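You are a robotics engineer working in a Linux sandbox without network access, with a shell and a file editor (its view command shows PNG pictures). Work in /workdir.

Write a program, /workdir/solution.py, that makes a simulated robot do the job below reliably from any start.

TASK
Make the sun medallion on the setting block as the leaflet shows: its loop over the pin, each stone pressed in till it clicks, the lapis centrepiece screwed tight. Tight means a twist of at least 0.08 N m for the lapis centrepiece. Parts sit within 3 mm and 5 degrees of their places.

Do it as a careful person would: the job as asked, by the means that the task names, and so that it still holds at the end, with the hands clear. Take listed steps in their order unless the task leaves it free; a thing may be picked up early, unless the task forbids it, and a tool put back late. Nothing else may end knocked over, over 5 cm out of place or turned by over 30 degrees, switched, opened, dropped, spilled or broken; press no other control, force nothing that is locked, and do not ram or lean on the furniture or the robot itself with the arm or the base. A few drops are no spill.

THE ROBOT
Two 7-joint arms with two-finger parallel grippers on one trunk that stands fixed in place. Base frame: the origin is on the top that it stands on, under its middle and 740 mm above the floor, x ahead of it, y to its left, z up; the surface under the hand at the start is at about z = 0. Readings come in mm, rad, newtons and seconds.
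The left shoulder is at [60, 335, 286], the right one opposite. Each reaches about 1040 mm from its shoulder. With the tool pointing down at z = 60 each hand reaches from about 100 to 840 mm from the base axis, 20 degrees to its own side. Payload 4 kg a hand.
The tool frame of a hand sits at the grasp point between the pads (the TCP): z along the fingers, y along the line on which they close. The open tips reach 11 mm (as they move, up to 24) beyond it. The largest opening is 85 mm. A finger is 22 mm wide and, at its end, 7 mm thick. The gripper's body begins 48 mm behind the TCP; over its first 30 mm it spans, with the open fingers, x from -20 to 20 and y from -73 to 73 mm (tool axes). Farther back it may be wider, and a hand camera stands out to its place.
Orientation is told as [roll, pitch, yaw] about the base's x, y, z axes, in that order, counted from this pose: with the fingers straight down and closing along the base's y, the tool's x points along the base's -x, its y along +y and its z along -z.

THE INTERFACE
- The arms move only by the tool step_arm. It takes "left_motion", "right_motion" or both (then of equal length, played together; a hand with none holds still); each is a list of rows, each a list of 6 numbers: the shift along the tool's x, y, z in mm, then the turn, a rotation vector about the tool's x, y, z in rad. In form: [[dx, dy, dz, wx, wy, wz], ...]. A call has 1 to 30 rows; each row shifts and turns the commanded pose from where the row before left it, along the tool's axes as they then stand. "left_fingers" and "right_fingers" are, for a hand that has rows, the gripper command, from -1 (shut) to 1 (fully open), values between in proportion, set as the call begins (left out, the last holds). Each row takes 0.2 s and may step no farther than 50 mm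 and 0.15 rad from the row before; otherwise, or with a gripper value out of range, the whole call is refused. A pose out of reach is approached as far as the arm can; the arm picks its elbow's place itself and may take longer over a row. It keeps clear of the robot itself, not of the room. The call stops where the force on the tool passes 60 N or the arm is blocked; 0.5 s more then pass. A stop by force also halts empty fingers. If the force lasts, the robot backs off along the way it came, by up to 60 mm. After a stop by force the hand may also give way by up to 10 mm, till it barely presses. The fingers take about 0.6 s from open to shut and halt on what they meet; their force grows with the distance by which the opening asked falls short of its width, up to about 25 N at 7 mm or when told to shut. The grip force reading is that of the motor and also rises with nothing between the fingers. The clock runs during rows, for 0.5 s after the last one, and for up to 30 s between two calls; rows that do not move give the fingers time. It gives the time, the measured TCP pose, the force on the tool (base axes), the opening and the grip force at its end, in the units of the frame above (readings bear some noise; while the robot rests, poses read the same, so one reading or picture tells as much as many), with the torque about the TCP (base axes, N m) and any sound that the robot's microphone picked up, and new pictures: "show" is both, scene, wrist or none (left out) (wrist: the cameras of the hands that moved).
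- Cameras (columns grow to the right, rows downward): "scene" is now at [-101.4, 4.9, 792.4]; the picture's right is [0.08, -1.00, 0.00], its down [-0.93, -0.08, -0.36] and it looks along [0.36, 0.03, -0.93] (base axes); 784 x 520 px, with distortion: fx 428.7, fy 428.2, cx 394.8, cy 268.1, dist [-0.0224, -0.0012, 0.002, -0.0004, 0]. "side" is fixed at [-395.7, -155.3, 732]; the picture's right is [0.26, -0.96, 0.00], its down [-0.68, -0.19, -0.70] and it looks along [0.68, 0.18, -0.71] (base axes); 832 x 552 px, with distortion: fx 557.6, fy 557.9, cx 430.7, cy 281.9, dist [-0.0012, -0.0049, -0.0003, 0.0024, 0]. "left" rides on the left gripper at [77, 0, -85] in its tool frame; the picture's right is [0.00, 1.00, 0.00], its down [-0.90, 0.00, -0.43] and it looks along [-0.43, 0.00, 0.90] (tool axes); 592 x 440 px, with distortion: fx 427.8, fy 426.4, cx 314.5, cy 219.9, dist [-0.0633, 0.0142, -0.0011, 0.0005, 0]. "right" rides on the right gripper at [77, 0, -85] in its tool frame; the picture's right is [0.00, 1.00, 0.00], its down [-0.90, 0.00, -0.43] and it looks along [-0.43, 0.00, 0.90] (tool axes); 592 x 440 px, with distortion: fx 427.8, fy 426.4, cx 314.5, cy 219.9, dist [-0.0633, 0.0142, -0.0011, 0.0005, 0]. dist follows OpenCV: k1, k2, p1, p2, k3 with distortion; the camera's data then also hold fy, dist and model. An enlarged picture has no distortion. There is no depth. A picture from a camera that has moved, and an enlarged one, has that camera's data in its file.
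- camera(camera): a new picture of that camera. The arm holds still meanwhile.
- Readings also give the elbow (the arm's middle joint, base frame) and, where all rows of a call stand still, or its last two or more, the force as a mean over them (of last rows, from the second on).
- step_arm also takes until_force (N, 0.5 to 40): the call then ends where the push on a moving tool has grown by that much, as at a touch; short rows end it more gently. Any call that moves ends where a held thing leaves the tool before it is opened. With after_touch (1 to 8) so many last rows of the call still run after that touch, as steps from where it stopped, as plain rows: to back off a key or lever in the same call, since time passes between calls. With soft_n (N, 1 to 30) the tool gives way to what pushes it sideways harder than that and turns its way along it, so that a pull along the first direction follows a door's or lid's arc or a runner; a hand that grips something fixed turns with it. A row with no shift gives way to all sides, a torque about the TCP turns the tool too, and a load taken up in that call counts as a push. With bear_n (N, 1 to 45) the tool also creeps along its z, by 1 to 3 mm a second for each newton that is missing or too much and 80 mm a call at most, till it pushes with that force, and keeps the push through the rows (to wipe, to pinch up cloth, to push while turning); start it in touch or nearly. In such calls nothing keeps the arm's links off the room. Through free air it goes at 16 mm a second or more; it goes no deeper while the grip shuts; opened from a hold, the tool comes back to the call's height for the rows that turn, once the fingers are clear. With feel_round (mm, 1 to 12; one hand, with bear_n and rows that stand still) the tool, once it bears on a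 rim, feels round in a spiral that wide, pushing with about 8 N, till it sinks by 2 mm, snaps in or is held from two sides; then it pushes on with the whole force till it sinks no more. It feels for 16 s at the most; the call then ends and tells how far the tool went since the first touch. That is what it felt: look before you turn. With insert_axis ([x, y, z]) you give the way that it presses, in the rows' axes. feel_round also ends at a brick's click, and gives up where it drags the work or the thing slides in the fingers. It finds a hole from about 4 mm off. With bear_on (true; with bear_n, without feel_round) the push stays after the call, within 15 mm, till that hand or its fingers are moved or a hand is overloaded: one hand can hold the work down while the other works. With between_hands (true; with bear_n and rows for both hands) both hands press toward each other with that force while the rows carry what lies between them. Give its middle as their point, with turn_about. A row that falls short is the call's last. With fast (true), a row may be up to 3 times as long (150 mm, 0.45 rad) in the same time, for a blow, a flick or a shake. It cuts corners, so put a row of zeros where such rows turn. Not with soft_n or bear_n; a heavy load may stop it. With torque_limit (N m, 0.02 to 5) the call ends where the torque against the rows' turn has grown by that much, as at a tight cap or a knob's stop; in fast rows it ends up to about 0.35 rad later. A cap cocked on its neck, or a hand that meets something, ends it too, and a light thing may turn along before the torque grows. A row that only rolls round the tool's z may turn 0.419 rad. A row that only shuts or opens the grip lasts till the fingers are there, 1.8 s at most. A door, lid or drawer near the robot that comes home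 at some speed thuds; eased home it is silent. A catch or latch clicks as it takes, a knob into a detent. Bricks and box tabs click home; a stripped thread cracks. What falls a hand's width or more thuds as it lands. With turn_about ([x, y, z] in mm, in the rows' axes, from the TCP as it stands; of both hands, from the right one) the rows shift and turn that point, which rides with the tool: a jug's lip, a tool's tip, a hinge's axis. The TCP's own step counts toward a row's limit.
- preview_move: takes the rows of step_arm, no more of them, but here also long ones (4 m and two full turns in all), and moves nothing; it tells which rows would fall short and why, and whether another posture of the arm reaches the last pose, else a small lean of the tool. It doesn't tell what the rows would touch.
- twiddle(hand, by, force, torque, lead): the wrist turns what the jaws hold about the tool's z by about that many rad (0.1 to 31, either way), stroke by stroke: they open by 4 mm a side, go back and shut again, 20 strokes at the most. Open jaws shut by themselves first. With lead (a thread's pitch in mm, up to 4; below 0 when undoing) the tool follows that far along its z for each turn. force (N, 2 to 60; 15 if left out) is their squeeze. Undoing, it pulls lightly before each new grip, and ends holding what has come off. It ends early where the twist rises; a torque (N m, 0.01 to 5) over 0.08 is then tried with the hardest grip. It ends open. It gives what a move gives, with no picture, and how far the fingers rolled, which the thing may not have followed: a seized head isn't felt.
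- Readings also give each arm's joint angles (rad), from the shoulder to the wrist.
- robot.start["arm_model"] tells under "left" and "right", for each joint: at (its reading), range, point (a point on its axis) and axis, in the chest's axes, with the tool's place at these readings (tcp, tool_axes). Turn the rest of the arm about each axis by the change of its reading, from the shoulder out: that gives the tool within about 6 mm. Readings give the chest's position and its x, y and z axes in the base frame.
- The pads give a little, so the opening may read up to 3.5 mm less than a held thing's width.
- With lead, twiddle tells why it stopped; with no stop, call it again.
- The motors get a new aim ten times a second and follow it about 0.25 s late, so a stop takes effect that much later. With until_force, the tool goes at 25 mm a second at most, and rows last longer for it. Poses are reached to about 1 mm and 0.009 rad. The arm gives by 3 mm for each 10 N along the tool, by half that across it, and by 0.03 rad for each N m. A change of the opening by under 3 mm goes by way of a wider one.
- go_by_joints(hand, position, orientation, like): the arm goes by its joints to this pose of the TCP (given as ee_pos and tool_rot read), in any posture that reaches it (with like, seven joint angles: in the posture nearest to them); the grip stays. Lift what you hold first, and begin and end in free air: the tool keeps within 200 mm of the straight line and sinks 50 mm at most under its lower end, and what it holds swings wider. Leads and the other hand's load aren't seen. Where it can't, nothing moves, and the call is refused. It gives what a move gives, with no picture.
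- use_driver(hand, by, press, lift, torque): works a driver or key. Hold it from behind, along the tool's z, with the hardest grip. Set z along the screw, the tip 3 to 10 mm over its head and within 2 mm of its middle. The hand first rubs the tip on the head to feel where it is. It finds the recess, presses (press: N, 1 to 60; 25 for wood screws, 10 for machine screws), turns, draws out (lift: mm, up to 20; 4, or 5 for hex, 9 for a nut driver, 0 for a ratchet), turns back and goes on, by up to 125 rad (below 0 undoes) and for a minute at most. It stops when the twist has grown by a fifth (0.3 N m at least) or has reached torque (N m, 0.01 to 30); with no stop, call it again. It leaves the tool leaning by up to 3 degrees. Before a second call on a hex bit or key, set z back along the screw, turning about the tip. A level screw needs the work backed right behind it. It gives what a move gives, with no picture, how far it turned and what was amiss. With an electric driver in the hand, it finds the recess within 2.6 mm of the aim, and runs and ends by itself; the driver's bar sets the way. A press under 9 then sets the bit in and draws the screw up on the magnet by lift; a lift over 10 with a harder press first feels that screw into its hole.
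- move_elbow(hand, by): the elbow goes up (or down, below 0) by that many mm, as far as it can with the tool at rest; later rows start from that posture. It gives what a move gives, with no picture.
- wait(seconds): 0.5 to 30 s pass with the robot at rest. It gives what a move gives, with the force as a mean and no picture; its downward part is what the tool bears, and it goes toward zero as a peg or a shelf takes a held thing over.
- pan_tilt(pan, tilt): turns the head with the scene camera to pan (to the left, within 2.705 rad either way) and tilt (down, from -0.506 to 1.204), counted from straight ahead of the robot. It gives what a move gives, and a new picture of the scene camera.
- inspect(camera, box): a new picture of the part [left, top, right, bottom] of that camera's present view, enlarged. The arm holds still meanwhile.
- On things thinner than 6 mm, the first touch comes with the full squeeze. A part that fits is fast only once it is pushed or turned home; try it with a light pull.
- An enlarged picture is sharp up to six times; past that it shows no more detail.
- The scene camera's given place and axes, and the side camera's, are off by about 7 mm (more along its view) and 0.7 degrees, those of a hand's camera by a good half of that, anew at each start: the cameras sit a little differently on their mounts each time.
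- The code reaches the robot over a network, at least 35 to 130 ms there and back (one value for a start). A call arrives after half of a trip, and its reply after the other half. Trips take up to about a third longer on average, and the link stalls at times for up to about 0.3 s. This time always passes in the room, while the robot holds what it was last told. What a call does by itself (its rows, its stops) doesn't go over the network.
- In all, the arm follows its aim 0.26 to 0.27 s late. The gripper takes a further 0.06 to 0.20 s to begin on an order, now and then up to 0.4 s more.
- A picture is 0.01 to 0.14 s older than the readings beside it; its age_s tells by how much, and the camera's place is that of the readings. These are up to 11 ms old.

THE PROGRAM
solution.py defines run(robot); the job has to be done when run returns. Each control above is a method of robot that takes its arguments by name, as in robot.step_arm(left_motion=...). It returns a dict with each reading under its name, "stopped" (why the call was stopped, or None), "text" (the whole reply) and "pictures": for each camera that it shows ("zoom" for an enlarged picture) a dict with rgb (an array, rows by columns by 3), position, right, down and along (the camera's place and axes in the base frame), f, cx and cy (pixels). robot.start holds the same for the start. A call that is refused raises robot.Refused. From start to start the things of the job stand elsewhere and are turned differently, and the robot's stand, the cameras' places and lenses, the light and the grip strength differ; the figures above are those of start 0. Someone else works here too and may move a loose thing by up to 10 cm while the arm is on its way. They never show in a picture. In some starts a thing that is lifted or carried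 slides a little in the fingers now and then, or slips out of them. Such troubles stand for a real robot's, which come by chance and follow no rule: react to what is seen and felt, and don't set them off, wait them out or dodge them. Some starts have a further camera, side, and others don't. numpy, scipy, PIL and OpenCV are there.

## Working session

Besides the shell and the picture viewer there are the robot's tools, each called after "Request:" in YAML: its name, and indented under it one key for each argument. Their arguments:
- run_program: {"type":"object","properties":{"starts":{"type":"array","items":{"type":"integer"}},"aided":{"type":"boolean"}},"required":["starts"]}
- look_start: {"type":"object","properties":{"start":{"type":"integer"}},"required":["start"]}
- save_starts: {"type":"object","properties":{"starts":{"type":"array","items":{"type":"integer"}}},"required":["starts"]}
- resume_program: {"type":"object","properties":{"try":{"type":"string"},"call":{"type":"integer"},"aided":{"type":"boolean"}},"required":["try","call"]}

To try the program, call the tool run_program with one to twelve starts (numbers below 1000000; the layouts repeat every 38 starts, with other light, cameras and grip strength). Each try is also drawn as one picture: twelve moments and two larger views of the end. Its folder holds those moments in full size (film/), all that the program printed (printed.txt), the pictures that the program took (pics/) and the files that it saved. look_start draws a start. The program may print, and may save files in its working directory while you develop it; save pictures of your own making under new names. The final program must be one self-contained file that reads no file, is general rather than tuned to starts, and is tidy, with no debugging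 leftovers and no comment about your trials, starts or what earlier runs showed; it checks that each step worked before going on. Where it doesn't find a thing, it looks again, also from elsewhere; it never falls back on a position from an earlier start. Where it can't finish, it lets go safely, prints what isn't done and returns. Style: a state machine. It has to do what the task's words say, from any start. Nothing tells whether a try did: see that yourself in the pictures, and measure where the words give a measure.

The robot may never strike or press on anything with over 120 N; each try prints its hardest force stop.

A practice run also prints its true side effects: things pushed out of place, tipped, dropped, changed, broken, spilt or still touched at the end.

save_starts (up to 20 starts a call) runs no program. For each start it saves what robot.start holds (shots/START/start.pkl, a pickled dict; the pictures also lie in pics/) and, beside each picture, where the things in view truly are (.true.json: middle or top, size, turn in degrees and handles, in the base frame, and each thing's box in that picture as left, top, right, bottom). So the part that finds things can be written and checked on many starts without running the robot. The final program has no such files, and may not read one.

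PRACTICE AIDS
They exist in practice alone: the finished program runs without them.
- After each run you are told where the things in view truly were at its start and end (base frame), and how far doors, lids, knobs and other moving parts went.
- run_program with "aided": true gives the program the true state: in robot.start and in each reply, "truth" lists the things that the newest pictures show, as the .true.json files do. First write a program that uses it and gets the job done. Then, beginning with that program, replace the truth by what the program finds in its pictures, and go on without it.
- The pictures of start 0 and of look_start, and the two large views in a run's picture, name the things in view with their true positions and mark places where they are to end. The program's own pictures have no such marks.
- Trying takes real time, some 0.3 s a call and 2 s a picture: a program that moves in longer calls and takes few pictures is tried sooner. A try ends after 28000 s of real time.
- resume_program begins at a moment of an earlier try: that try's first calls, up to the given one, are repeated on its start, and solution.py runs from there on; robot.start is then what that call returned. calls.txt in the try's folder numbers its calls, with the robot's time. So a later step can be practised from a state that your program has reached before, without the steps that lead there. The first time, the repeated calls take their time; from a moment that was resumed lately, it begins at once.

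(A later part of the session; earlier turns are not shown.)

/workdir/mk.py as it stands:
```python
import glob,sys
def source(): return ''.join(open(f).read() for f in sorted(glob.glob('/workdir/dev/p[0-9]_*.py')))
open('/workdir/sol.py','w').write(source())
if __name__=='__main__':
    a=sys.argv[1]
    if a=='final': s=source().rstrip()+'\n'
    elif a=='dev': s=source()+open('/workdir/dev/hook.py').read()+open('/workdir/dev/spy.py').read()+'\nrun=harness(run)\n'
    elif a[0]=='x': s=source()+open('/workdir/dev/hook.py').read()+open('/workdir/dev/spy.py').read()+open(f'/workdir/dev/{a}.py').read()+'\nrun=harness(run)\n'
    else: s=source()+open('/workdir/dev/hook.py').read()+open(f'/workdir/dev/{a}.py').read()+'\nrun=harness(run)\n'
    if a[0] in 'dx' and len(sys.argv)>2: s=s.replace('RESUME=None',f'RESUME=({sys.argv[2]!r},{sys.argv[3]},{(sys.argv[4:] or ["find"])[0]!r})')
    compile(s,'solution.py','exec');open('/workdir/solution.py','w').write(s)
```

```bash
cd /workdir && cat dev/p5_plan.py
```

```text
# ---------------------------------------------------------------------------- the room

class Part:
    """A part by its kind, the middle of its foot, its axes, and how far off that place may be."""

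    def __init__(self, kind, place, doubt):
        self.kind, self.place, self.axes, self.doubt = kind, place, np.eye(3), doubt
        self.sightings = 1
        self.step = None        # the leaflet's step in which it was set
        self.examined = False   # whether it was seen from close by
        self.tipped = False     # whether it may lie otherwise than upright
        self.propped = False    # whether it lies on something else than the bench
        # Its width where it is gripped, its reach and height, and the fingertips' height over its foot in the grip.
        self.width, self.radius, self.top, self.tips = {
            "plate": (16.0, PLATE_REACH, STUD_TOP, 4.4), "lapis": (28.0, 14.0, 20.0, 2.8),
            "turquoise": (16.0, 8.0, 15.0, 6.8)}.get(kind, (16.0, 8.0, 15.0, 5.3))

    @property
    def middle(self):
        return self.place + self.top / 2 * self.axes[:, 2]

    def depth(self, axis):
        """How far it reaches down from its middle when its axis points this way."""
        return self.top / 2 if self.kind == "plate" else rest_height(self.kind, axis)

    def lay(self, middle, axis):
        """Notes a gem's pose."""
        self.axes = turn(np.arctan2(axis[1], axis[0])) @ rotation([0.0, np.arccos(np.clip(axis[2], -1, 1)), 0.0])
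        self.place, self.tipped = middle - self.top / 2 * axis, axis[2] < 0.97

    def posts(self):
        """Upright cylinders (x, y, radius, bottom, top) round it."""
        x, y, z = self.middle
        if self.kind == "plate":
            return [(x, y, radius, 0, self.place[2] + top + radius * np.hypot(*self.axes[:2, 2]))
                    for radius, top in ((8.5, self.top), (47, SEAT_RIM), (self.radius, SEAT_FLOOR))]
        spare = 2.5 if self.tipped else 0.5
        return [(x, y, self.radius + spare, 0, z + self.depth(-self.axes[:, 2]))]

    def balls(self):
        """Balls that cover it, in its own axes."""
        if self.kind != "plate":
            return np.array([[0, 0, self.top / 2, self.radius + 1]])
        rings = np.concatenate([r * radial(np.arange(n) * 2 * np.pi / n) for r, n in ((66, 32), (48, 16), (30, 8))])
        return np.c_[rings + 3 * UP, np.full(len(rings), 4.0)]


def outside(*excesses):
    """The distance from a body, given by how far a point lies beyond each of its faces."""
    return np.linalg.norm(np.clip(excesses, 0, None), axis=0) + np.minimum(np.max(excesses, 0), 0)


class Room:
    """What is known to stand on the table, and how near a set of balls comes to it."""

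    def __init__(self):
        self.leaflet = None
        self.block = None        # middle of its top
        self.block_turn = None   # bearing of the loop pin
        self.loose = []          # the parts that lie about
        self.outlines = []       # things of a gem's size that showed no gem's colour
        self.plate = None        # the plate, once it lies on the block
        self.fitted = []         # the gems that are set on it
        self.bumped = False      # whether an arm met something since the leaflet was last seen

    def on_bench_axes(self, points):
        """The coordinates of points in the block's axes; till its pins are measured, the leaflet gives its turn."""
        facing = self.leaflet.facing if self.block_turn is None else self.block_turn
        return np.moveaxis((points - at_height(self.block, 0.0)) @ turn(facing), -1, 0)

    def on_bench(self, points):
        """Whether points lie over the bare top of the bench."""
        x, y, _ = self.on_bench_axes(points)
        return (x > BENCH_FRONT + 8) & (x < BENCH_BACK - 8) & (np.abs(y) < BENCH_HALF - 15) & (
            np.maximum(np.abs(x), np.abs(y)) > FOOT_HALF + 2)

    def posts(self, leave_out):
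        """Upright cylinders (x, y, radius, bottom, top) round the block and the parts, but for one of these."""
        posts = [post for part in self.loose + self.fitted if part is not leave_out for post in part.posts()]
        if self.plate is not None and self.plate is not leave_out:
            posts += self.plate.posts()[:1]
        if self.block_turn is not None:
            posts += [(*self.block[:2], BLOCK_RADIUS + 1, BLOCK_UNDERSIDE, BLOCK_TOP), (*self.block[:2], PEDESTAL_RADIUS, 0, BLOCK_TOP)]
            posts += [(*(self.block + radius * radial(self.block_turn + bearing))[:2], 2.5, BLOCK_TOP, PIN_TOP)
                      for radius, bearing in PINS]
        else:
            posts.append((*self.block[:2], 88, 0, PIN_TOP))
        return posts

    def clearance(self, balls, leave_out=None):
        """The least distance from each set of balls to the things, the leaflet and what stands round the bench."""
        centres, radii = balls[..., :3], balls[..., 3]
        if self.leaflet is None:
            return np.full(radii.shape[:-1], 500.0)
        x, y, z = self.on_bench_axes(centres)
        local = centres - self.leaflet.foot
        face = (z * LEAFLET_RUN - local @ self.leaflet.back * LEAFLET_TOP) / np.hypot(LEAFLET_RUN, LEAFLET_TOP)
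        beside = np.abs(local @ self.leaflet.side) - LEAFLET_HALF
        gaps = [np.max([face, beside - 4, z - LEAFLET_TOP - 6], 0) - 4, BENCH_BACK - x,
                outside(BENCH_HALF - y, SHELVES_FRONT - x), outside(y + BENCH_HALF + 20, z - NEIGHBOUR_TOP),
                outside(np.abs(x) - FOOT_HALF, np.abs(y) - FOOT_HALF, z - FOOT_TOP)]
        gaps += [outside(level_distance(centres, post) - post[2], np.maximum(z - post[4], post[3] - z))
                 for post in self.posts(leave_out)]
        return (np.min(gaps, 0) - radii).min(-1)

    def hide_in(self, view):
        """Marks the leaflet and the block in a view."""
        ring = radial(np.arange(24) * np.pi / 12)
        view.hide(self.leaflet.corners(6))
        for radius, heights in ((BLOCK_RADIUS, (BLOCK_UNDERSIDE, BLOCK_TOP)), (PEDESTAL_RADIUS + 2, (0, BLOCK_UNDERSIDE))):
            view.hide(np.concatenate([at_height(self.block, z) + radius * ring for z in heights]))
        if self.block_turn is not None:
            corners = np.sqrt(2) * (FOOT_HALF + 1) * radial(self.block_turn + np.pi / 4 + np.arange(4) * np.pi / 2)
            view.hide(np.concatenate([at_height(self.block, z) + corners for z in (0, FOOT_TOP)]))

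    def take_in(self, view, middle, half, step, doubt):
        """Brings the list of loose gems up to date with what a view shows."""
        missed = [part for part in self.loose if part.kind != "plate" and not part.propped]
        plates = [part.place for part in self.loose if part.kind == "plate"]
        for kind, place in find_gems(view, middle, half, step):
            if not self.on_bench(place) or any(level_distance(place, plate) < PLATE_REACH + 3 for plate in plates):
                continue
            same = [gem for gem in missed if (gem.kind == kind or gem.tipped or kind is None)
                    and level_distance(gem.middle, place) < gem.doubt + doubt + gem.radius - 3]
            if same:
                gem = min(same, key=lambda gem: level_distance(gem.middle, place))
                missed.remove(gem)
                gem.sightings += 1
                if doubt <= gem.doubt and kind == gem.kind or level_distance(gem.middle, place) > gem.radius + doubt:
                    gem.place, gem.doubt = gem.place + place - at_height(gem.middle, 0.0), doubt
            elif kind is not None:
                self.loose.append(Part(kind, place, doubt))
            else:
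                self.outlines.append(Part(None, place, doubt))
        for gem in missed:
            around = gem.middle + (gem.radius + 6 + gem.doubt / 2) * radial(np.arange(12) * np.pi / 6)
            if doubt <= 2 * gem.doubt and view.sees(view.project(around)).all() and np.abs(around - middle)[:, :2].max() < half:
                self.loose.remove(gem)


def ball_gap(balls, others):
    """The least distance from each set of balls to the other balls."""
    squares = (balls[..., :3] ** 2).sum(-1)[..., None] + (others[:, :3] ** 2).sum(-1) - 2 * balls[..., :3] @ others[:, :3].T
    return (np.sqrt(np.maximum(squares, 0)) - others[:, 3] - balls[..., 3:]).min((-1, -2))


def likeness(postures, others):
    """For each posture, how many of the others are much the same but for the wrist's roll."""
    return (np.abs(postures[:, None] - np.reshape(others, (-1, 7)))[..., :6].max(-1) < 0.12).sum(1)


# ---------------------------------------------------------------------------- a hand

class Trouble(Exception):
    """A step went otherwise than planned."""


class NoWay(Trouble):
    """The arm can't get to a pose."""


class Hand:
    """One arm with its gripper and camera."""

    def __init__(self, robot, name, room):
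        self.robot, self.name, self.room = robot, name, room
        self.arm = Arm(robot.start, name)
        self.other = None
        self.mount, self.calibrated = np.zeros(6), False
        self.load = np.zeros((0, 4))   # balls round what it holds, in the tool frame
        self.parked = False
        self.refused = []              # postures to which the robot found no way, in the present step
        self.in_the_way = []           # where this arm was parked when the other one found no way
        self.sounds = []               # what was heard while it moved and hasn't been dealt with
        self.read(robot.start)
        self.aim, self.aim_axes = self.place, self.axes

    def read(self, reply):
        self.place = np.array(reply[self.name + "_ee_pos"])
        self.axes = Rotation.from_euler("xyz", reply[self.name + "_tool_rot"]).as_matrix() @ TOOL_DOWN
        self.joints = np.array(reply[self.name + "_joint angles"])
        self.force = np.array(reply[self.name + "_force"])
        self.gap = reply[self.name + "_finger_gap"]
        self.stopped = reply["stopped"]
        self.fell_short = "out of reach" in reply["text"]
        self.bumped = "leant on" in reply["text"] or "blocked" in reply["text"] or np.linalg.norm(self.force) > 8
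        for line in reply["text"].splitlines():
            if line.startswith("heard:"):
                self.sounds += line[6:].replace(",", " ").split()

    @property
    def holding(self):
        """Whether the fingers, told to shut, have something between them."""
        return self.gap > 4

    def heard(self, sound):
        """How often a sound was heard since the last asking."""
        count = self.sounds.count(sound)
        self.sounds = [other for other in self.sounds if other != sound]
        return count

    def balls(self):
        return arm_balls(self.arm, self.joints, self.gap)

    def room_for(self, joints, gap=None, poses=None, leave_out=None, others=None):
        """The least clearance of the arm in each posture: with its load, or without at exact poses of the tool."""
        tcp, axes, points, _ = self.arm.forward(joints)
        if poses is not None:
            tcp, axes = poses
        shape = hand_balls(self.gap if gap is None else gap)
        hand, links = placed(np.r_[shape, self.load] if poses is None else shape, tcp, axes), self.arm.link_balls(points)
        whole = np.concatenate([hand, links], 1)
        fixed = np.r_[MAST_BALLS, self.other.arm.column_balls() if others is None else others]
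        above_table = hand[:, 16:len(shape), 2] - shape[16:, 3]
        return np.min([self.room.clearance(whole, leave_out), ball_gap(whole, fixed) - 4,
                       ball_gap(hand, self.arm.column_balls()) - 4, above_table.min(1)], 0)

    def try_poses(self, places, axes, lifts, gap=None, leave_out=None, back=None):
        """Rates tool poses that are approached along the tool's z, or against back, from these distances, farthest first.

        Gives the postures at the first distance and the least clearance on the way; that is -inf if out of reach.
        """
        places, axes = np.atleast_2d(places), np.reshape(axes, (-1, 3, 3))
        back = -axes[:, :, 2] if back is None else np.broadcast_to(back, places.shape)
        first, good = self.arm.reach(places + lifts[0] * back, axes)
        good &= likeness(first, self.refused) < 2
        joints, least = first.copy(), np.full(len(places), 500.0)
        for lift in lifts:
            good &= self.arm.slack(joints) > 0.1
            if not good.any():
                break
            poses = places[good] + lift * back[good], axes[good]
            joints[good], reached = self.arm.follow(joints[good], *poses)
            room = self.room_for(joints[good], gap, poses, leave_out)
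            least[good] = np.minimum(least[good], np.where(reached, room, -np.inf))
        good &= (self.arm.slack(joints) > 0.1) & (joints[:, 3] > 0.3)
        return first, np.where(good, least, -np.inf)

    def sight(self, part, places, axes):
        """How far the camera's line of sight to a part stays from what could hide it, for each tool pose."""
        ends, parts = places + axes @ CAMERA_AT, np.linspace(0.12, 1, 14)[:, None]
        line = (part.middle - 4 * UP) * (1 - parts) + ends[:, None] * parts
        line = np.concatenate([line, np.zeros((*line.shape[:2], 1))], 2)
        return np.minimum(self.room.clearance(line, part), ball_gap(line, MAST_BALLS))

    def effort(self, joints):
        """A cost for going to these postures and working there."""
        return (np.abs(joints - self.joints).max(-1) + 4 * np.clip(0.45 - self.arm.slack(joints), 0, None)
                + np.abs(joints[..., 2] * np.sin(joints[..., 1])) + np.abs(joints[..., 4]))

    def postures_round(self, headings, out, height):
        """Postures with the tool upright, at these headings and this distance from the shoulder."""
        places = at_height(self.arm.shoulder, height) + out * radial(headings)
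        return self.arm.reach(places, np.array([tool_axes(h + np.pi) for h in headings]))[0]

    def rests(self):
        """Folded postures over the arm's own base, the usual one first, and postures with the hand behind the base."""
        folded = self.postures_round(-self.arm.side * np.array([0.25, 0.9, -0.5, 1.5, -1.2, 2.2, -2.0, 2.8]), 130, 440)
        return np.r_[folded, self.postures_round(-self.arm.side * np.array([2.7, -2.7, -2.3]), 240, 440)]

    def between(self, a, b):
        return np.linspace(a, b, int(np.abs((b - a) * [2, 2, 1, 2, 1, 1, 0.5]).max() / 0.05) + 3)

    def route(self, goal, others=None):
        """Postures that lead to the goal through free air, each joined to the last by a straight run of the joints."""
        ends = np.array([self.joints, goal])
        need = min(14.0, self.room_for(ends, others=others).min() - 2.5)

        def free(a, b):
            way = self.between(a, b)
            tcp = self.arm.forward(way)[0]
            return tcp[:, 2].min() > min(tcp[0, 2], tcp[-1, 2]) - 25 and self.room_for(way, others=others).min() > need

        if free(*ends):
            return [goal]
        tcp, axes, _, _ = self.arm.forward(ends)
        stops = [self.arm.follow(ends, tcp + shift, axes)[0] for shift in (60 * UP, 150 * UP, 260 * UP, -70 * axes[:, :, 2])]
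        headings = -self.arm.side * np.linspace(-0.6, 2.9, 11)
        stops += [self.postures_round(headings, *shape) for shape in ((130, 440), (210, 260), (300, 180), (380, 330))]
        stops = np.concatenate(stops)
        stops = np.concatenate([np.c_[stops[:, :6], np.full(len(stops), roll)] for roll in ends[:, 6]])
        stops = stops[(self.arm.slack(stops) > 0.05) & (self.room_for(stops, others=others) > need + 4)]
        nodes = np.r_[ends, stops]
        costs = np.abs(nodes[:, None] - nodes).max(-1) + 0.3 * np.abs(nodes[:, None] - nodes)[..., :6].sum(-1) + 0.4
        checked = set()
        for _ in range(400):
            before = dijkstra(costs, indices=1, return_predecessors=True)[1]
            if before[0] < 0:
                break
            path = [0]
            while path[-1] != 1:
                path.append(before[path[-1]])
            for a, b in zip(path, path[1:]):
                if (a, b) not in checked and not free(nodes[a], nodes[b]):
                    costs[a, b] = costs[b, a] = np.inf
                    break
                checked.add((a, b))
            else:
                return list(nodes[path[1:]])
        raise NoWay(f"the {self.name} arm finds no free way")

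    def call_joints(self, joints, pose=None):
        """Goes to a posture, or to the exact pose that it stands for."""
        place, axes = pose or [part[0] for part in self.arm.forward(joints)[:2]]
        angles = Rotation.from_matrix(axes @ TOOL_DOWN).as_euler("xyz")
        self.read(self.robot.go_by_joints(hand=self.name, position=place.tolist(), orientation=angles.tolist(),
                                          like=joints.tolist()))
        self.aim, self.aim_axes = (self.place, self.axes) if self.stopped else (place, axes)

    def run_joints(self, joints, pose=None, halving=True):
        """Goes to a posture; where that is refused, by way of one between. Where the arm meets something, it goes back."""
        before = self.joints
        try:
            self.call_joints(joints, pose)
        except self.robot.Refused as refusal:
            if not halving or np.abs(joints - before).max() < 0.4:
                raise NoWay(f"the {self.name} arm can't go there: {refusal}")
            self.run_joints((before + joints) / 2, None, False)
            self.run_joints(joints, pose, False)
            return
        if self.bumped:
            self.room.bumped = True
            self.refused += [self.joints, joints]
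            self.call_joints(before)
            raise NoWay(f"the {self.name} arm met something")
        if self.stopped:
            raise Trouble(f"the {self.name} arm was stopped: {self.stopped}")

    def draw_in(self):
        """Draws the hand up and toward its shoulder, which is safe before the room is known."""
        toward = unit(at_height(self.place - self.arm.shoulder, 0.0))
        self.move(at_height(self.arm.shoulder + 230 * toward, max(self.place[2], 430.0)), step=40.0)

    def park(self, clear_of=None):
        """Folds the arm away; with clear_of (balls), into a posture that leaves those free.

        Tells whether it is content: False if it is in their way and can't get to a posture that would be better.
        """
        def gap(joints):
            if clear_of is None:
                return 45.0
            balls = arm_balls(self.arm, joints, self.gap)[9:]
            return min(45.0, ball_gap(balls, clear_of), ball_gap(balls[:6], clear_of) - 15)

        now = gap(self.joints) if self.parked else -np.inf
        if now > 25:
            return True
        rests = self.rests()
        rests[:, 6] = np.clip(self.joints[6], -2.0, 2.0)
        room = self.room_for(rests)
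        rests = rests[room >= min(10.0, room.max())]
        worth = np.array([gap(rest) for rest in rests]) - 40 * likeness(rests, self.in_the_way)
        now -= 40 * likeness(self.joints[None], self.in_the_way)[0]
        free = np.flatnonzero((worth > now + 3) & (self.room_for(rests, others=self.other.balls()) > 10))
        for best in free[np.argsort(-worth[free], kind="stable")[:3]]:
            try:
                for joints in self.route(rests[best], self.other.balls()):
                    self.parked = False
                    self.run_joints(joints)
            except NoWay:
                continue
            self.parked, now = True, worth[best]
            break
        if not self.parked:
            # The robot keeps its arms apart by itself, and more exactly than the balls do.
            for joints in self.route(rests[worth.argmax()]):
                self.run_joints(joints)
            self.parked, now = True, worth.max()
        return now > min(0.0, worth.max() - 8)

    def travel(self, place, axes, joints, reach_on=0.0):
        """Goes through free air to a pose, with the other arm out of the way, also of a further approach."""
        try:
            self.other.park()
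            last = self.arm.follow(joints, place + reach_on * axes[:, 2], axes)[0][0]
            while True:
                way = self.route(joints)
                swept = np.concatenate([np.linspace(a, b, 5) for a, b in zip([self.joints] + way, way + [last])])
                swept = np.concatenate([arm_balls(self.arm, posture, self.gap)[9:] for posture in swept])
                if self.other.park(swept) or self.parked:
                    break
                self.park()
            self.parked = False
            for stop in way[:-1]:
                self.run_joints(stop)
            self.run_joints(joints, (place, axes))
        except NoWay:
            self.note_refusal(joints)
            raise

    def note_refusal(self, joints):
        self.refused.append(joints)
        self.other.in_the_way.append(self.other.joints)

    def rows_to(self, place, axes, step):
        spin = Rotation.from_matrix(self.aim_axes.T @ axes).as_rotvec()
        count = min(28, int(max(np.linalg.norm(place - self.aim) / step, np.linalg.norm(spin) / 0.08)) + 1)
        return [[*((self.aim_axes @ rotation(spin * i / count)).T @ (place - self.aim) / count).tolist(),
                 *(spin / count).tolist()] for i in range(count)]

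    def step(self, rows, gap=None, **options):
        if gap is not None:
            options[self.name + "_fingers"] = float(np.clip(2 * gap / FULL_GAP - 1, -1, 1))
        self.read(self.robot.step_arm(**{self.name + "_motion": rows}, **options))

    def move(self, place, axes=None, step=20.0, rest=0, **options):
        """Goes straight to a pose; tells whether it got there without being stopped."""
        axes = self.aim_axes if axes is None else axes
        way, joints = place - self.aim, self.joints
        self.step(self.rows_to(place, axes, step) + [[0.0] * 6] * rest, **options)
        if self.fell_short:
            self.note_refusal(joints)
        if self.stopped and "row's line" in self.stopped:
            self.aim, self.aim_axes = self.aim + way * ((self.place - self.aim) @ way) / (way @ way + 1e-9), axes
        elif self.stopped or self.fell_short:
            self.aim, self.aim_axes = self.place, self.axes
            return False
        else:
            self.aim, self.aim_axes = place, axes
        return not self.stopped

    def go(self, place, axes=None, **options):
        """Like move, but through free air, where nothing should stop it."""
        if not self.move(place, axes, **options):
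            raise Trouble(f"the {self.name} hand didn't get there: {self.stopped or 'it fell short'}")

    def lower(self, place, force):
        """Goes slowly toward a place, till it pushes with this force; tells whether it touched."""
        self.move(place, step=2.0, until_force=force)
        return bool(self.stopped)

    def settle(self):
        self.step([[0.0] * 6])

    def set_gap(self, gap):
        """Opens or shuts the fingers and waits for them."""
        self.step([[0.0] * 6] * 6, gap)

    def look(self, at=None, radius=None):
        """A picture from the hand's camera, with the robot masked; with at and radius, enlarged round that point."""
        if at is None:
            picture = self.robot.camera(camera=self.name)["pictures"][self.name]
        else:
            picture = self.robot.inspect(camera=self.name, box=self.box_round(at, radius))["pictures"]["zoom"]
        view = View(picture, self.mount)
        for hull in finger_hulls(self.gap, 1.0 if self.calibrated else 6.0):
            view.hide(self.place + hull @ self.axes.T)
        links = self.arm.link_balls(self.arm.forward(self.joints)[2])[0]
        view.hide_balls(np.r_[MAST_BALLS, self.arm.column_balls(), links[:8], self.other.balls()] + [0, 0, 0, 5])
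        return view

    def camera_for(self, place, axes):
        """The view, without its picture, that the camera would have with the tool at this pose."""
        picture = self.robot.start["pictures"][self.name]
        turned = axes @ CAMERA_AXES
        return View(dict(picture, position=place + axes @ CAMERA_AT, right=turned[:, 0], down=turned[:, 1],
                         along=turned[:, 2]), self.mount)

    def box_round(self, at, radius):
        view = self.camera_for(self.place, self.axes)
        size = np.array(view.rgb.shape[1::-1], float)
        half = size / size[1] * min(radius * view.focal[0] / np.linalg.norm(at - view.origin), size[1] / 2)
        middle = np.clip(view.project(at), half, size - half)
        return [int(round(edge)) for edge in np.r_[middle - half, middle + half]]
```

```bash
cd /workdir && cat dev/p4_body.py; cat dev/x4.py; cat dev/spy.py; cat dev/hook.py
```

```text
# ---------------------------------------------------------------------------- the robot's body

class Arm:
    """Kinematics of one arm, on batches of joint angles."""

    UPPER, FORE, WRIST, SIDESTEP = 420.8, 314.4, 309.5, 24.6

    def __init__(self, start, name):
        model, chest = start["arm_model"][name], np.array(start["chest position"])
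        self.side = 1 if name == "left" else -1
        self.at = np.array(model["at"])
        self.low, self.high = np.array(model["range"]).T
        self.points = np.array(model["point"]) + chest
        self.lines = np.array(model["axis"]) / np.linalg.norm(model["axis"], axis=1)[:, None]
        self.tcp = np.array(model["tcp"]) + chest
        self.axes = Rotation.from_matrix(np.array(model["tool_axes"]).T).as_matrix()
        self.shoulder = at_height(self.points[0], self.points[1, 2])

    def forward(self, joints):
        """TCP, tool axes, and each joint's point and axis."""
        joints = np.atleast_2d(joints)
        turned, moved, points, lines = np.tile(np.eye(3), (len(joints), 1, 1)), np.zeros((len(joints), 3)), [], []
        for point, line, angle in zip(self.points, self.lines, (joints - self.at).T):
            points.append(turned @ point + moved)
            lines.append(turned @ line)
            cross = np.cross(np.eye(3), line)
            angle = angle[:, None, None]
            turned = turned @ (np.eye(3) + np.sin(angle) * cross + (1 - np.cos(angle)) * (cross @ cross))
            moved = points[-1] - turned @ point
        return turned @ self.tcp + moved, turned @ self.axes, np.stack(points, 1), np.stack(lines, 1)

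    def follow(self, joints, places, axes):
        """The postures nearest to these that reach the poses, and whether they do."""
        joints = np.array(joints, float, ndmin=2)
        for _ in range(10):
            tcp, now, points, lines = self.forward(joints)
            error = np.c_[(places - tcp) / 300, Rotation.from_matrix(axes @ now.transpose(0, 2, 1)).as_rotvec()]
            if np.abs(error).max() < 5e-4:
                break
            rates = np.concatenate([np.cross(lines, tcp[:, None] - points) / 300, lines], 2)
            step = (rates @ np.linalg.solve(rates.transpose(0, 2, 1) @ rates + 1e-3 * np.eye(6), error[..., None]))[..., 0]
            joints += step * np.minimum(1, 0.4 / (np.abs(step).max(1, keepdims=True) + 1e-9))
        return joints, np.linalg.norm(error, axis=1) < 5e-3

    def reach(self, places, axes):
        """Postures for these poses with the elbow up, over the line from the shoulder to the wrist."""
        places, axes = np.atleast_2d(places), np.reshape(axes, (-1, 3, 3))
        wrist = places - self.WRIST * axes[:, :, 2] - self.shoulder
        out, span = np.hypot(wrist[:, 0], wrist[:, 1]) + 1e-6, np.clip(np.linalg.norm(wrist, axis=1), 200, 730)
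        heading = np.arctan2(wrist[:, 1], wrist[:, 0]) - self.side * np.arcsin(np.minimum(self.SIDESTEP / out, 1))
        upper, fore = self.UPPER, self.FORE
        joints = np.zeros((len(places), 7))
        joints[:, 0] = -self.side * heading
        joints[:, 1] = np.arctan2(out, wrist[:, 2]) - np.arccos((upper ** 2 + span ** 2 - fore ** 2) / (2 * upper * span))
        joints[:, 3] = np.arccos((span ** 2 - upper ** 2 - fore ** 2) / (2 * upper * fore))
        pitch = np.arctan2((axes[:, :, 2] * radial(heading)).sum(1), axes[:, 2, 2]) % (2 * np.pi)
        joints[:, 5] = pitch - joints[:, 1] - joints[:, 3]
        _, now, _, lines = self.forward(joints)
        joints[:, 6] = np.arctan2((np.cross(now[:, :, 0], axes[:, :, 0]) * lines[:, 6]).sum(1),
                                  (now[:, :, 0] * axes[:, :, 0]).sum(1))
        joints, reached = self.follow(joints, places, axes)
        joints[:, 6] = wrap(joints[:, 6])
        return joints, reached

    def slack(self, joints):
        """How far each posture stays from the nearest joint limit."""
        return np.minimum(joints - self.low, self.high - joints).min(-1)

    def link_balls(self, points):
        """Balls that cover the upper arm, forearm and wrist, for each posture's joint points."""
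        balls = [(points[:, 1] + (points[:, 3] - points[:, 1]) * s, 58) for s in np.linspace(0.2, 0.8, 5)]
        balls += [(points[:, 3], 70)]
        balls += [(points[:, 3] + (points[:, 5] - points[:, 3]) * s, 46) for s in np.linspace(0.2, 0.85, 5)]
        balls += [(points[:, 5], 56)]
        return np.stack([np.c_[place, np.full(len(place), radius)] for place, radius in balls], 1)

    def column_balls(self):
        return np.r_[chain(at_height(self.shoulder, 15), at_height(self.shoulder, 240), 52, 8), [[*self.shoulder, 72]]]


def hand_balls(gap):
    """Balls that cover the hand in its tool frame; the fingertips come first."""
    tip, half = tip_reach(gap), gap / 2
    balls = [(x, s * (half + 3.5), tip - z, 4.5) for z in (4.5, 13) for s in (-1, 1) for x in (-7, 0, 7)]
    balls += [(x, s * (half + 8), tip - 26, 9) for s in (-1, 1) for x in (-4, 4)]
    balls += [(x, s * (half + 12), tip - 43, 13) for s in (-1, 1) for x in (-4, 4)]
    balls += [(x, s * (32 + 0.27 * gap), z, 18) for s in (-1, 1) for x in (-4, 4) for z in (-42, -66)]
    balls += [(0, s * 20, -72, 24) for s in (-1, 1)]
    balls += [(0, 0, z, 41) for z in (-105, -135, -170, -205, -240, -270)]
    balls += [(81, 0, -95, 22), (62, 0, -120, 18)] + [(55, y, -150, 21) for y in (-30, 0, 30)]
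    return np.array(balls, float)


def finger_hulls(gap, margin):
    """Convex bodies round the fingers, in the tool frame, as far as the hand's camera sees them."""
    tip, half = tip_reach(gap), gap / 2
    hulls = []
    for s in (-1, 1):
        pad = [(x * (11 + margin), s * y, z) for x in (-1, 1) for y, z in
               ((half - margin, tip + margin), (half + 8 + margin, tip + margin), (half + 16 + margin, tip - 8),
                (half - margin, tip - 45), (half + 20 + margin, tip - 45))]
        link = [(x * (18 + margin), s * y, z) for x in (-1, 1) for y, z in
                ((half - margin, tip - 36), (half + 28 + margin, tip - 30), (10, -60), (78, -60))]
        hulls += [np.array(pad, float), np.array(link, float)]
    return hulls


MAST_BALLS = np.r_[[(*radial(a)[:2] * 28, 20, 24) for a in np.arange(8) * np.pi / 4], [(0, 0, 65, 34)],
                   [(x, y, 106, 16) for x in (-98, -78, -55, -30, 30, 55) for y in (-13, 13)],
                   chain([0, 0, 115], [-160, 0, 740], 18, 30), [(-150, 0, 790, 85)]]


def placed(balls, places, axes):
    """Balls of a tool frame in the base frame, for each pose."""
    centres = places[:, None] + balls[:, :3] @ axes.transpose(0, 2, 1)
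    return np.concatenate([centres, np.broadcast_to(balls[:, 3:], (*centres.shape[:2], 1))], 2)


def arm_balls(arm, joints, gap):
    """Balls that cover a whole arm in one posture."""
    tcp, axes, points, _ = arm.forward(joints)
    return np.r_[arm.column_balls(), arm.link_balls(points)[0], placed(hand_balls(gap), tcp, axes)[0]]


def run(robot):
    job=Job(robot);pickle.dump(dict(robot.start),open('first.pkl','wb'))
    rng=np.random.default_rng(int(abs(robot.start['left_ee_pos'][0])*10));left=dict(plate=1,carnelian=1,howlite=1,turquoise=1,amethyst=1,lapis=1)
    def drop(place,axes):
        h=job.hand;q,c=h.try_poses(place,axes,[0])
        if c[0]<0: return
        h.travel(place,axes,q[0]);job.check_hold();left[job.kind]-=1
        h.set_gap(job.held.width+14);h.look()
        T=[t for t in Proxy.truth if job.kind in t['name']];t=min(T,key=lambda t:level_distance(t['centre'],job.room.block)+(999 if any(level_distance(g.place,t['centre'])<3 for g in job.room.fitted) else 0)) if T else None
        say('DROP',job.kind,'off',(place-job.room.block)[:2],'->',t and (np.array(t['centre']),np.array(t['centre'])-job.room.block,t.get('tilt'),t.get('yaw')))
        raise Trouble('dropped')
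    cg,lp=job.carry_gem,job.lay_plate
    def carry_gem():
        if left[job.kind]>0:
            places,axes,joints,clear=job.ways_to_set(job.hand,job.held.place);i=clear.argmax()
            drop(places[i]+rng.uniform(0,1)**1.3*70*radial(np.arctan2(*(job.hand.place-places[i])[1::-1])+rng.uniform(-.5,.5)),axes[i])
        return cg()
    def lay_plate():
        if left['plate']>0:
            p,a=job.plate_grip(28);u=rng.uniform(0,1)**1.5
            drop(p+u*70*unit(at_height(job.hand.place-p,0)),turn(u*rng.uniform(-1,1))@a)
        return lp()
    Job.carry_gem,Job.lay_plate=(lambda s:carry_gem()),(lambda s:lay_plate())
    job.work()
SNAPS=set()
def _spy(name):
    f=getattr(Job,name)
    def g(self,*a,**k):
        name in('press_home','find','sweep','guess') or note('==',name,self.steps[0] if self.steps else '',*a)
        if name in('find','inspect') and CALLS[0] not in SNAPS: snap(self);SNAPS.add(CALLS[0])
        return f(self,*a,**k)
    g.__name__=name;setattr(Job,name,g)
def snap(job):
    import io
    class P(pickle.Pickler):
        def persistent_id(s,o): return 'robot' if o is job.robot else None
    b=io.BytesIO();P(b).dump(_plain(job,{}));open(f'job{CALLS[0]}.pkl','wb').write(b.getvalue())
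def _plain(o,memo):
    if isinstance(o,(Job,Hand,Room,Part,Leaflet,Grip,Arm)):
        if id(o) not in memo:
            d=memo[id(o)]={'__class':type(o).__name__};d.update({k:_plain(v,memo) for k,v in o.__dict__.items() if k not in('survey','searches','first_looks')})
        return memo[id(o)]
    if isinstance(o,list): return [_plain(v,memo) for v in o]
    return o
def _rich(o,memo):
    if isinstance(o,dict) and '__class' in o:
        if id(o) not in memo:
            x=memo[id(o)]=object.__new__(globals()[o['__class']]);x.__dict__.update({k:_rich(v,memo) for k,v in o.items() if k!='__class'})
        return memo[id(o)]
    if isinstance(o,list): return [_rich(v,memo) for v in o]
    return o
for _n in 'survey calibrate find approach grasp put_down lay_plate carry_gem press_stone start_thread tighten inspect recover give_up peer_at look_from_head press_home search_block search_plate check_plate take_stray unscrew sweep guess'.split():
    if hasattr(Job,_n): _spy(_n)
def _f(x):
    if isinstance(x,np.ndarray) and x.shape==(3,3): return np.degrees(Rotation.from_matrix(x).as_euler('xyz'))
    if isinstance(x,(tuple,list)): return '('+' '.join(str(_f(y)) for y in x)+')'
    if isinstance(x,(float,np.floating)): return round(float(x),3)
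    if isinstance(x,Leaflet): return f'{x.foot} {np.degrees(x.facing):.1f}'
    if isinstance(x,Grip): return f'{x.hand.name} {x.place} {_f(x.axes@TOOL_DOWN)} gap {x.gap}'
    return x
def _tell(name,cls=None):
    f=getattr(cls,name) if cls else globals()[name]
    def g(*a,**k):
        r=f(*a,**k);note('     >',name,_f(r));return r
    if cls: setattr(cls,name,g)
    else: globals()[name]=g
for _n in 'find_leaflet find_block find_plate find_loop find_stray pose_plate find_gems fit_plate fit_mount find_pins fit_gem pose_gem kind_at'.split(): _tell(_n)
for _n in 'choose_grip misfit foot_height press_on'.split(): _tell(_n,Job)
_hv=Job.head_view
def _headv(self,picture,*a,**k):
    p=dict(picture);p['rgb']=cv2.imencode('.png',p['rgb'])[1];LOG.append(dict(tag='head',call=CALLS[0],hand='scene',place=np.zeros(3),picture=p));note('   pic',len(LOG)-1,'head');return _hv(self,picture,*a,**k)
Job.head_view=_headv
_print=print
def print(*a,**k):
    if not k and not str(a[0]).startswith('['): note('!!',*a);_print(f'[{CALLS[0]}]',*a)
    else: _print(*a,**k)
RESUME=None
if RESUME:
    def run(robot):
        folder,call,state=RESUME
        class U(pickle.Unpickler):
            def persistent_load(s,i): return robot
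        job=_rich(U(open(f'/workdir/runs/{folder}/job{call}.pkl','rb')).load(),{});CALLS[0]=call
        fresh=pickle.load(open(f'/workdir/runs/{folder}/first.pkl','rb'));robot.start=fresh
        new=Job(robot)
        for o,n in [(job,new),(job.room,new.room)]+list(zip(job.hands,new.hands)):
            for k,v in n.__dict__.items(): o.__dict__.setdefault(k,v)
        job.room.outlines=[o for o in job.room.outlines if isinstance(o,Part)];job.phantoms=[o for o in job.phantoms if isinstance(o,Part)]
        if job.steps: job.plan_searches()
        job.survey=getattr(job,state);job.work()
else:
    _run=run
    def run(robot):
        pickle.dump(dict(robot.start),open('first.pkl','wb'));_run(robot)

# ======== development harness (not part of the final program)
import pickle, sys, time, traceback, re
np.set_printoptions(precision=2, suppress=True, linewidth=200)
LOG=[];TRACE=[];CALLS=[0]
_vi=View.__init__
def _init(self,picture,*a,**k):
    _vi(self,picture,*a,**k);self.picture=picture
View.__init__=_init
_look=Hand.look
def _lk(self,*a,**k):
    v=_look(self,*a,**k)
    p=dict(v.picture);p['rgb']=cv2.imencode('.png',p['rgb'])[1]
    LOG.append(dict(tag=sys._getframe(1).f_code.co_name,call=CALLS[0],hand=self.name,place=self.place,axes=self.axes,gap=self.gap,picture=p,mount=self.mount.copy(),calibrated=self.calibrated,truth=Proxy.truth))
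    note('   pic',len(LOG)-1,LOG[-1]['tag'])
    return v
Hand.look=_lk
def note(*a):
    TRACE.append(f'[{CALLS[0]}] '+' '.join(f'{x:.2f}' if isinstance(x,(float,np.floating)) else str(x) for x in a))
def say(*a):
    note(*a);print(TRACE[-1])
class Proxy:
    truth=None
    def __init__(s,r): s.r=r;s.start=r.start;s.Refused=r.Refused;Proxy.truth=r.start.get('truth');s.t=0
    def __getattr__(s,n):
        f=getattr(s.r,n)
        def g(**k):
            CALLS[0]+=1
            try: st=f(**k)
            except s.Refused as e: note(n,'REFUSED',e);raise
            if st.get('truth'): Proxy.truth=st['truth']
            h=k.get('hand') or ('left' if 'left_motion' in k else 'right' if 'right_motion' in k else None)
            if h and h+'_ee_pos' in st:
                s.t=st['time_s']
                ex=[l for l in st['text'].split('\n') if l and not re.match(r'(time_s|(left|right)_(ee_pos|tool_rot|force|mean force|wrist_torque|finger_gap|finger_force|joint angles|elbow)|(left|right) joints allow[^:]*|chest position|chest axes|head pan, tilt): [-0-9., \[\]]*$',l) and l!=st['stopped']]
                o={a:b for a,b in k.items() if a not in('hand','position','orientation','like','left_motion','right_motion')}
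                note(f"  {n[:5]} {h[0]} t{st['time_s']} p{st[h+'_ee_pos']} r{st[h+'_tool_rot']} F{st[h+'_force']} T{st[h+'_wrist_torque']} g{st[h+'_finger_gap']}/{st[h+'_finger_force']} q7 {st[h+'_joint angles'][6]}"+(f" {st[h+'_joint angles']} el{st[h+'_elbow']}" if n=='twiddle' else ''),o or '',(st['stopped'] or '').replace('the force on the tool changed by as much as was asked; the commanded pose now lies on the row\'s line, as far along as the tool got','touch'),ex or '')
            return st
        return g
def dump():
    pickle.dump(LOG,open('log.pkl','wb'));open('trace.txt','w').write('\n'.join(TRACE)+'\n')
def harness(f):
    def run(robot):
        t0=time.time();p=Proxy(robot)
        try: f(p)
        except Exception: traceback.print_exc(file=sys.stdout)
        finally: dump();print(f'calls {CALLS[0]} pics {len(LOG)} sim {p.t} real {time.time()-t0:.0f} cpu {time.process_time():.0f}')
    return run
def keep(name,room,*hands,**more):
    pickle.dump(dict(room={k:((v.foot,v.facing) if k=='leaflet' else v) for k,v in room.__dict__.items()},hands={h.name:dict(mount=h.mount,calibrated=h.calibrated,parked=h.parked,aim=h.aim,aim_axes=h.aim_axes,load=h.load) for h in hands},more=more),open(f'{name}.pkl','wb'));say('kept',name,'at call',CALLS[0])
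def pair(robot,room):
    L,R=Hand(robot,'left',room),Hand(robot,'right',room);L.other,R.other=R,L;return L,R
def restore(robot,path,first):
    d=pickle.load(open(path,'rb'));room=Room();room.__dict__.update(d['room']);room.leaflet=Leaflet(*room.leaflet)
    st=pickle.load(open(first,'rb'));pics=st['pictures'];st.update(robot.start);st['pictures']=pics;robot.start=st
    L,R=pair(robot,room)
    for h in(L,R): h.__dict__.update(d['hands'][h.name])
    return room,L,R,d['more']
```

```bash
cd /workdir && python3 mk.py dev && wc -l solution.py
```

```text
2338 solution.py
```

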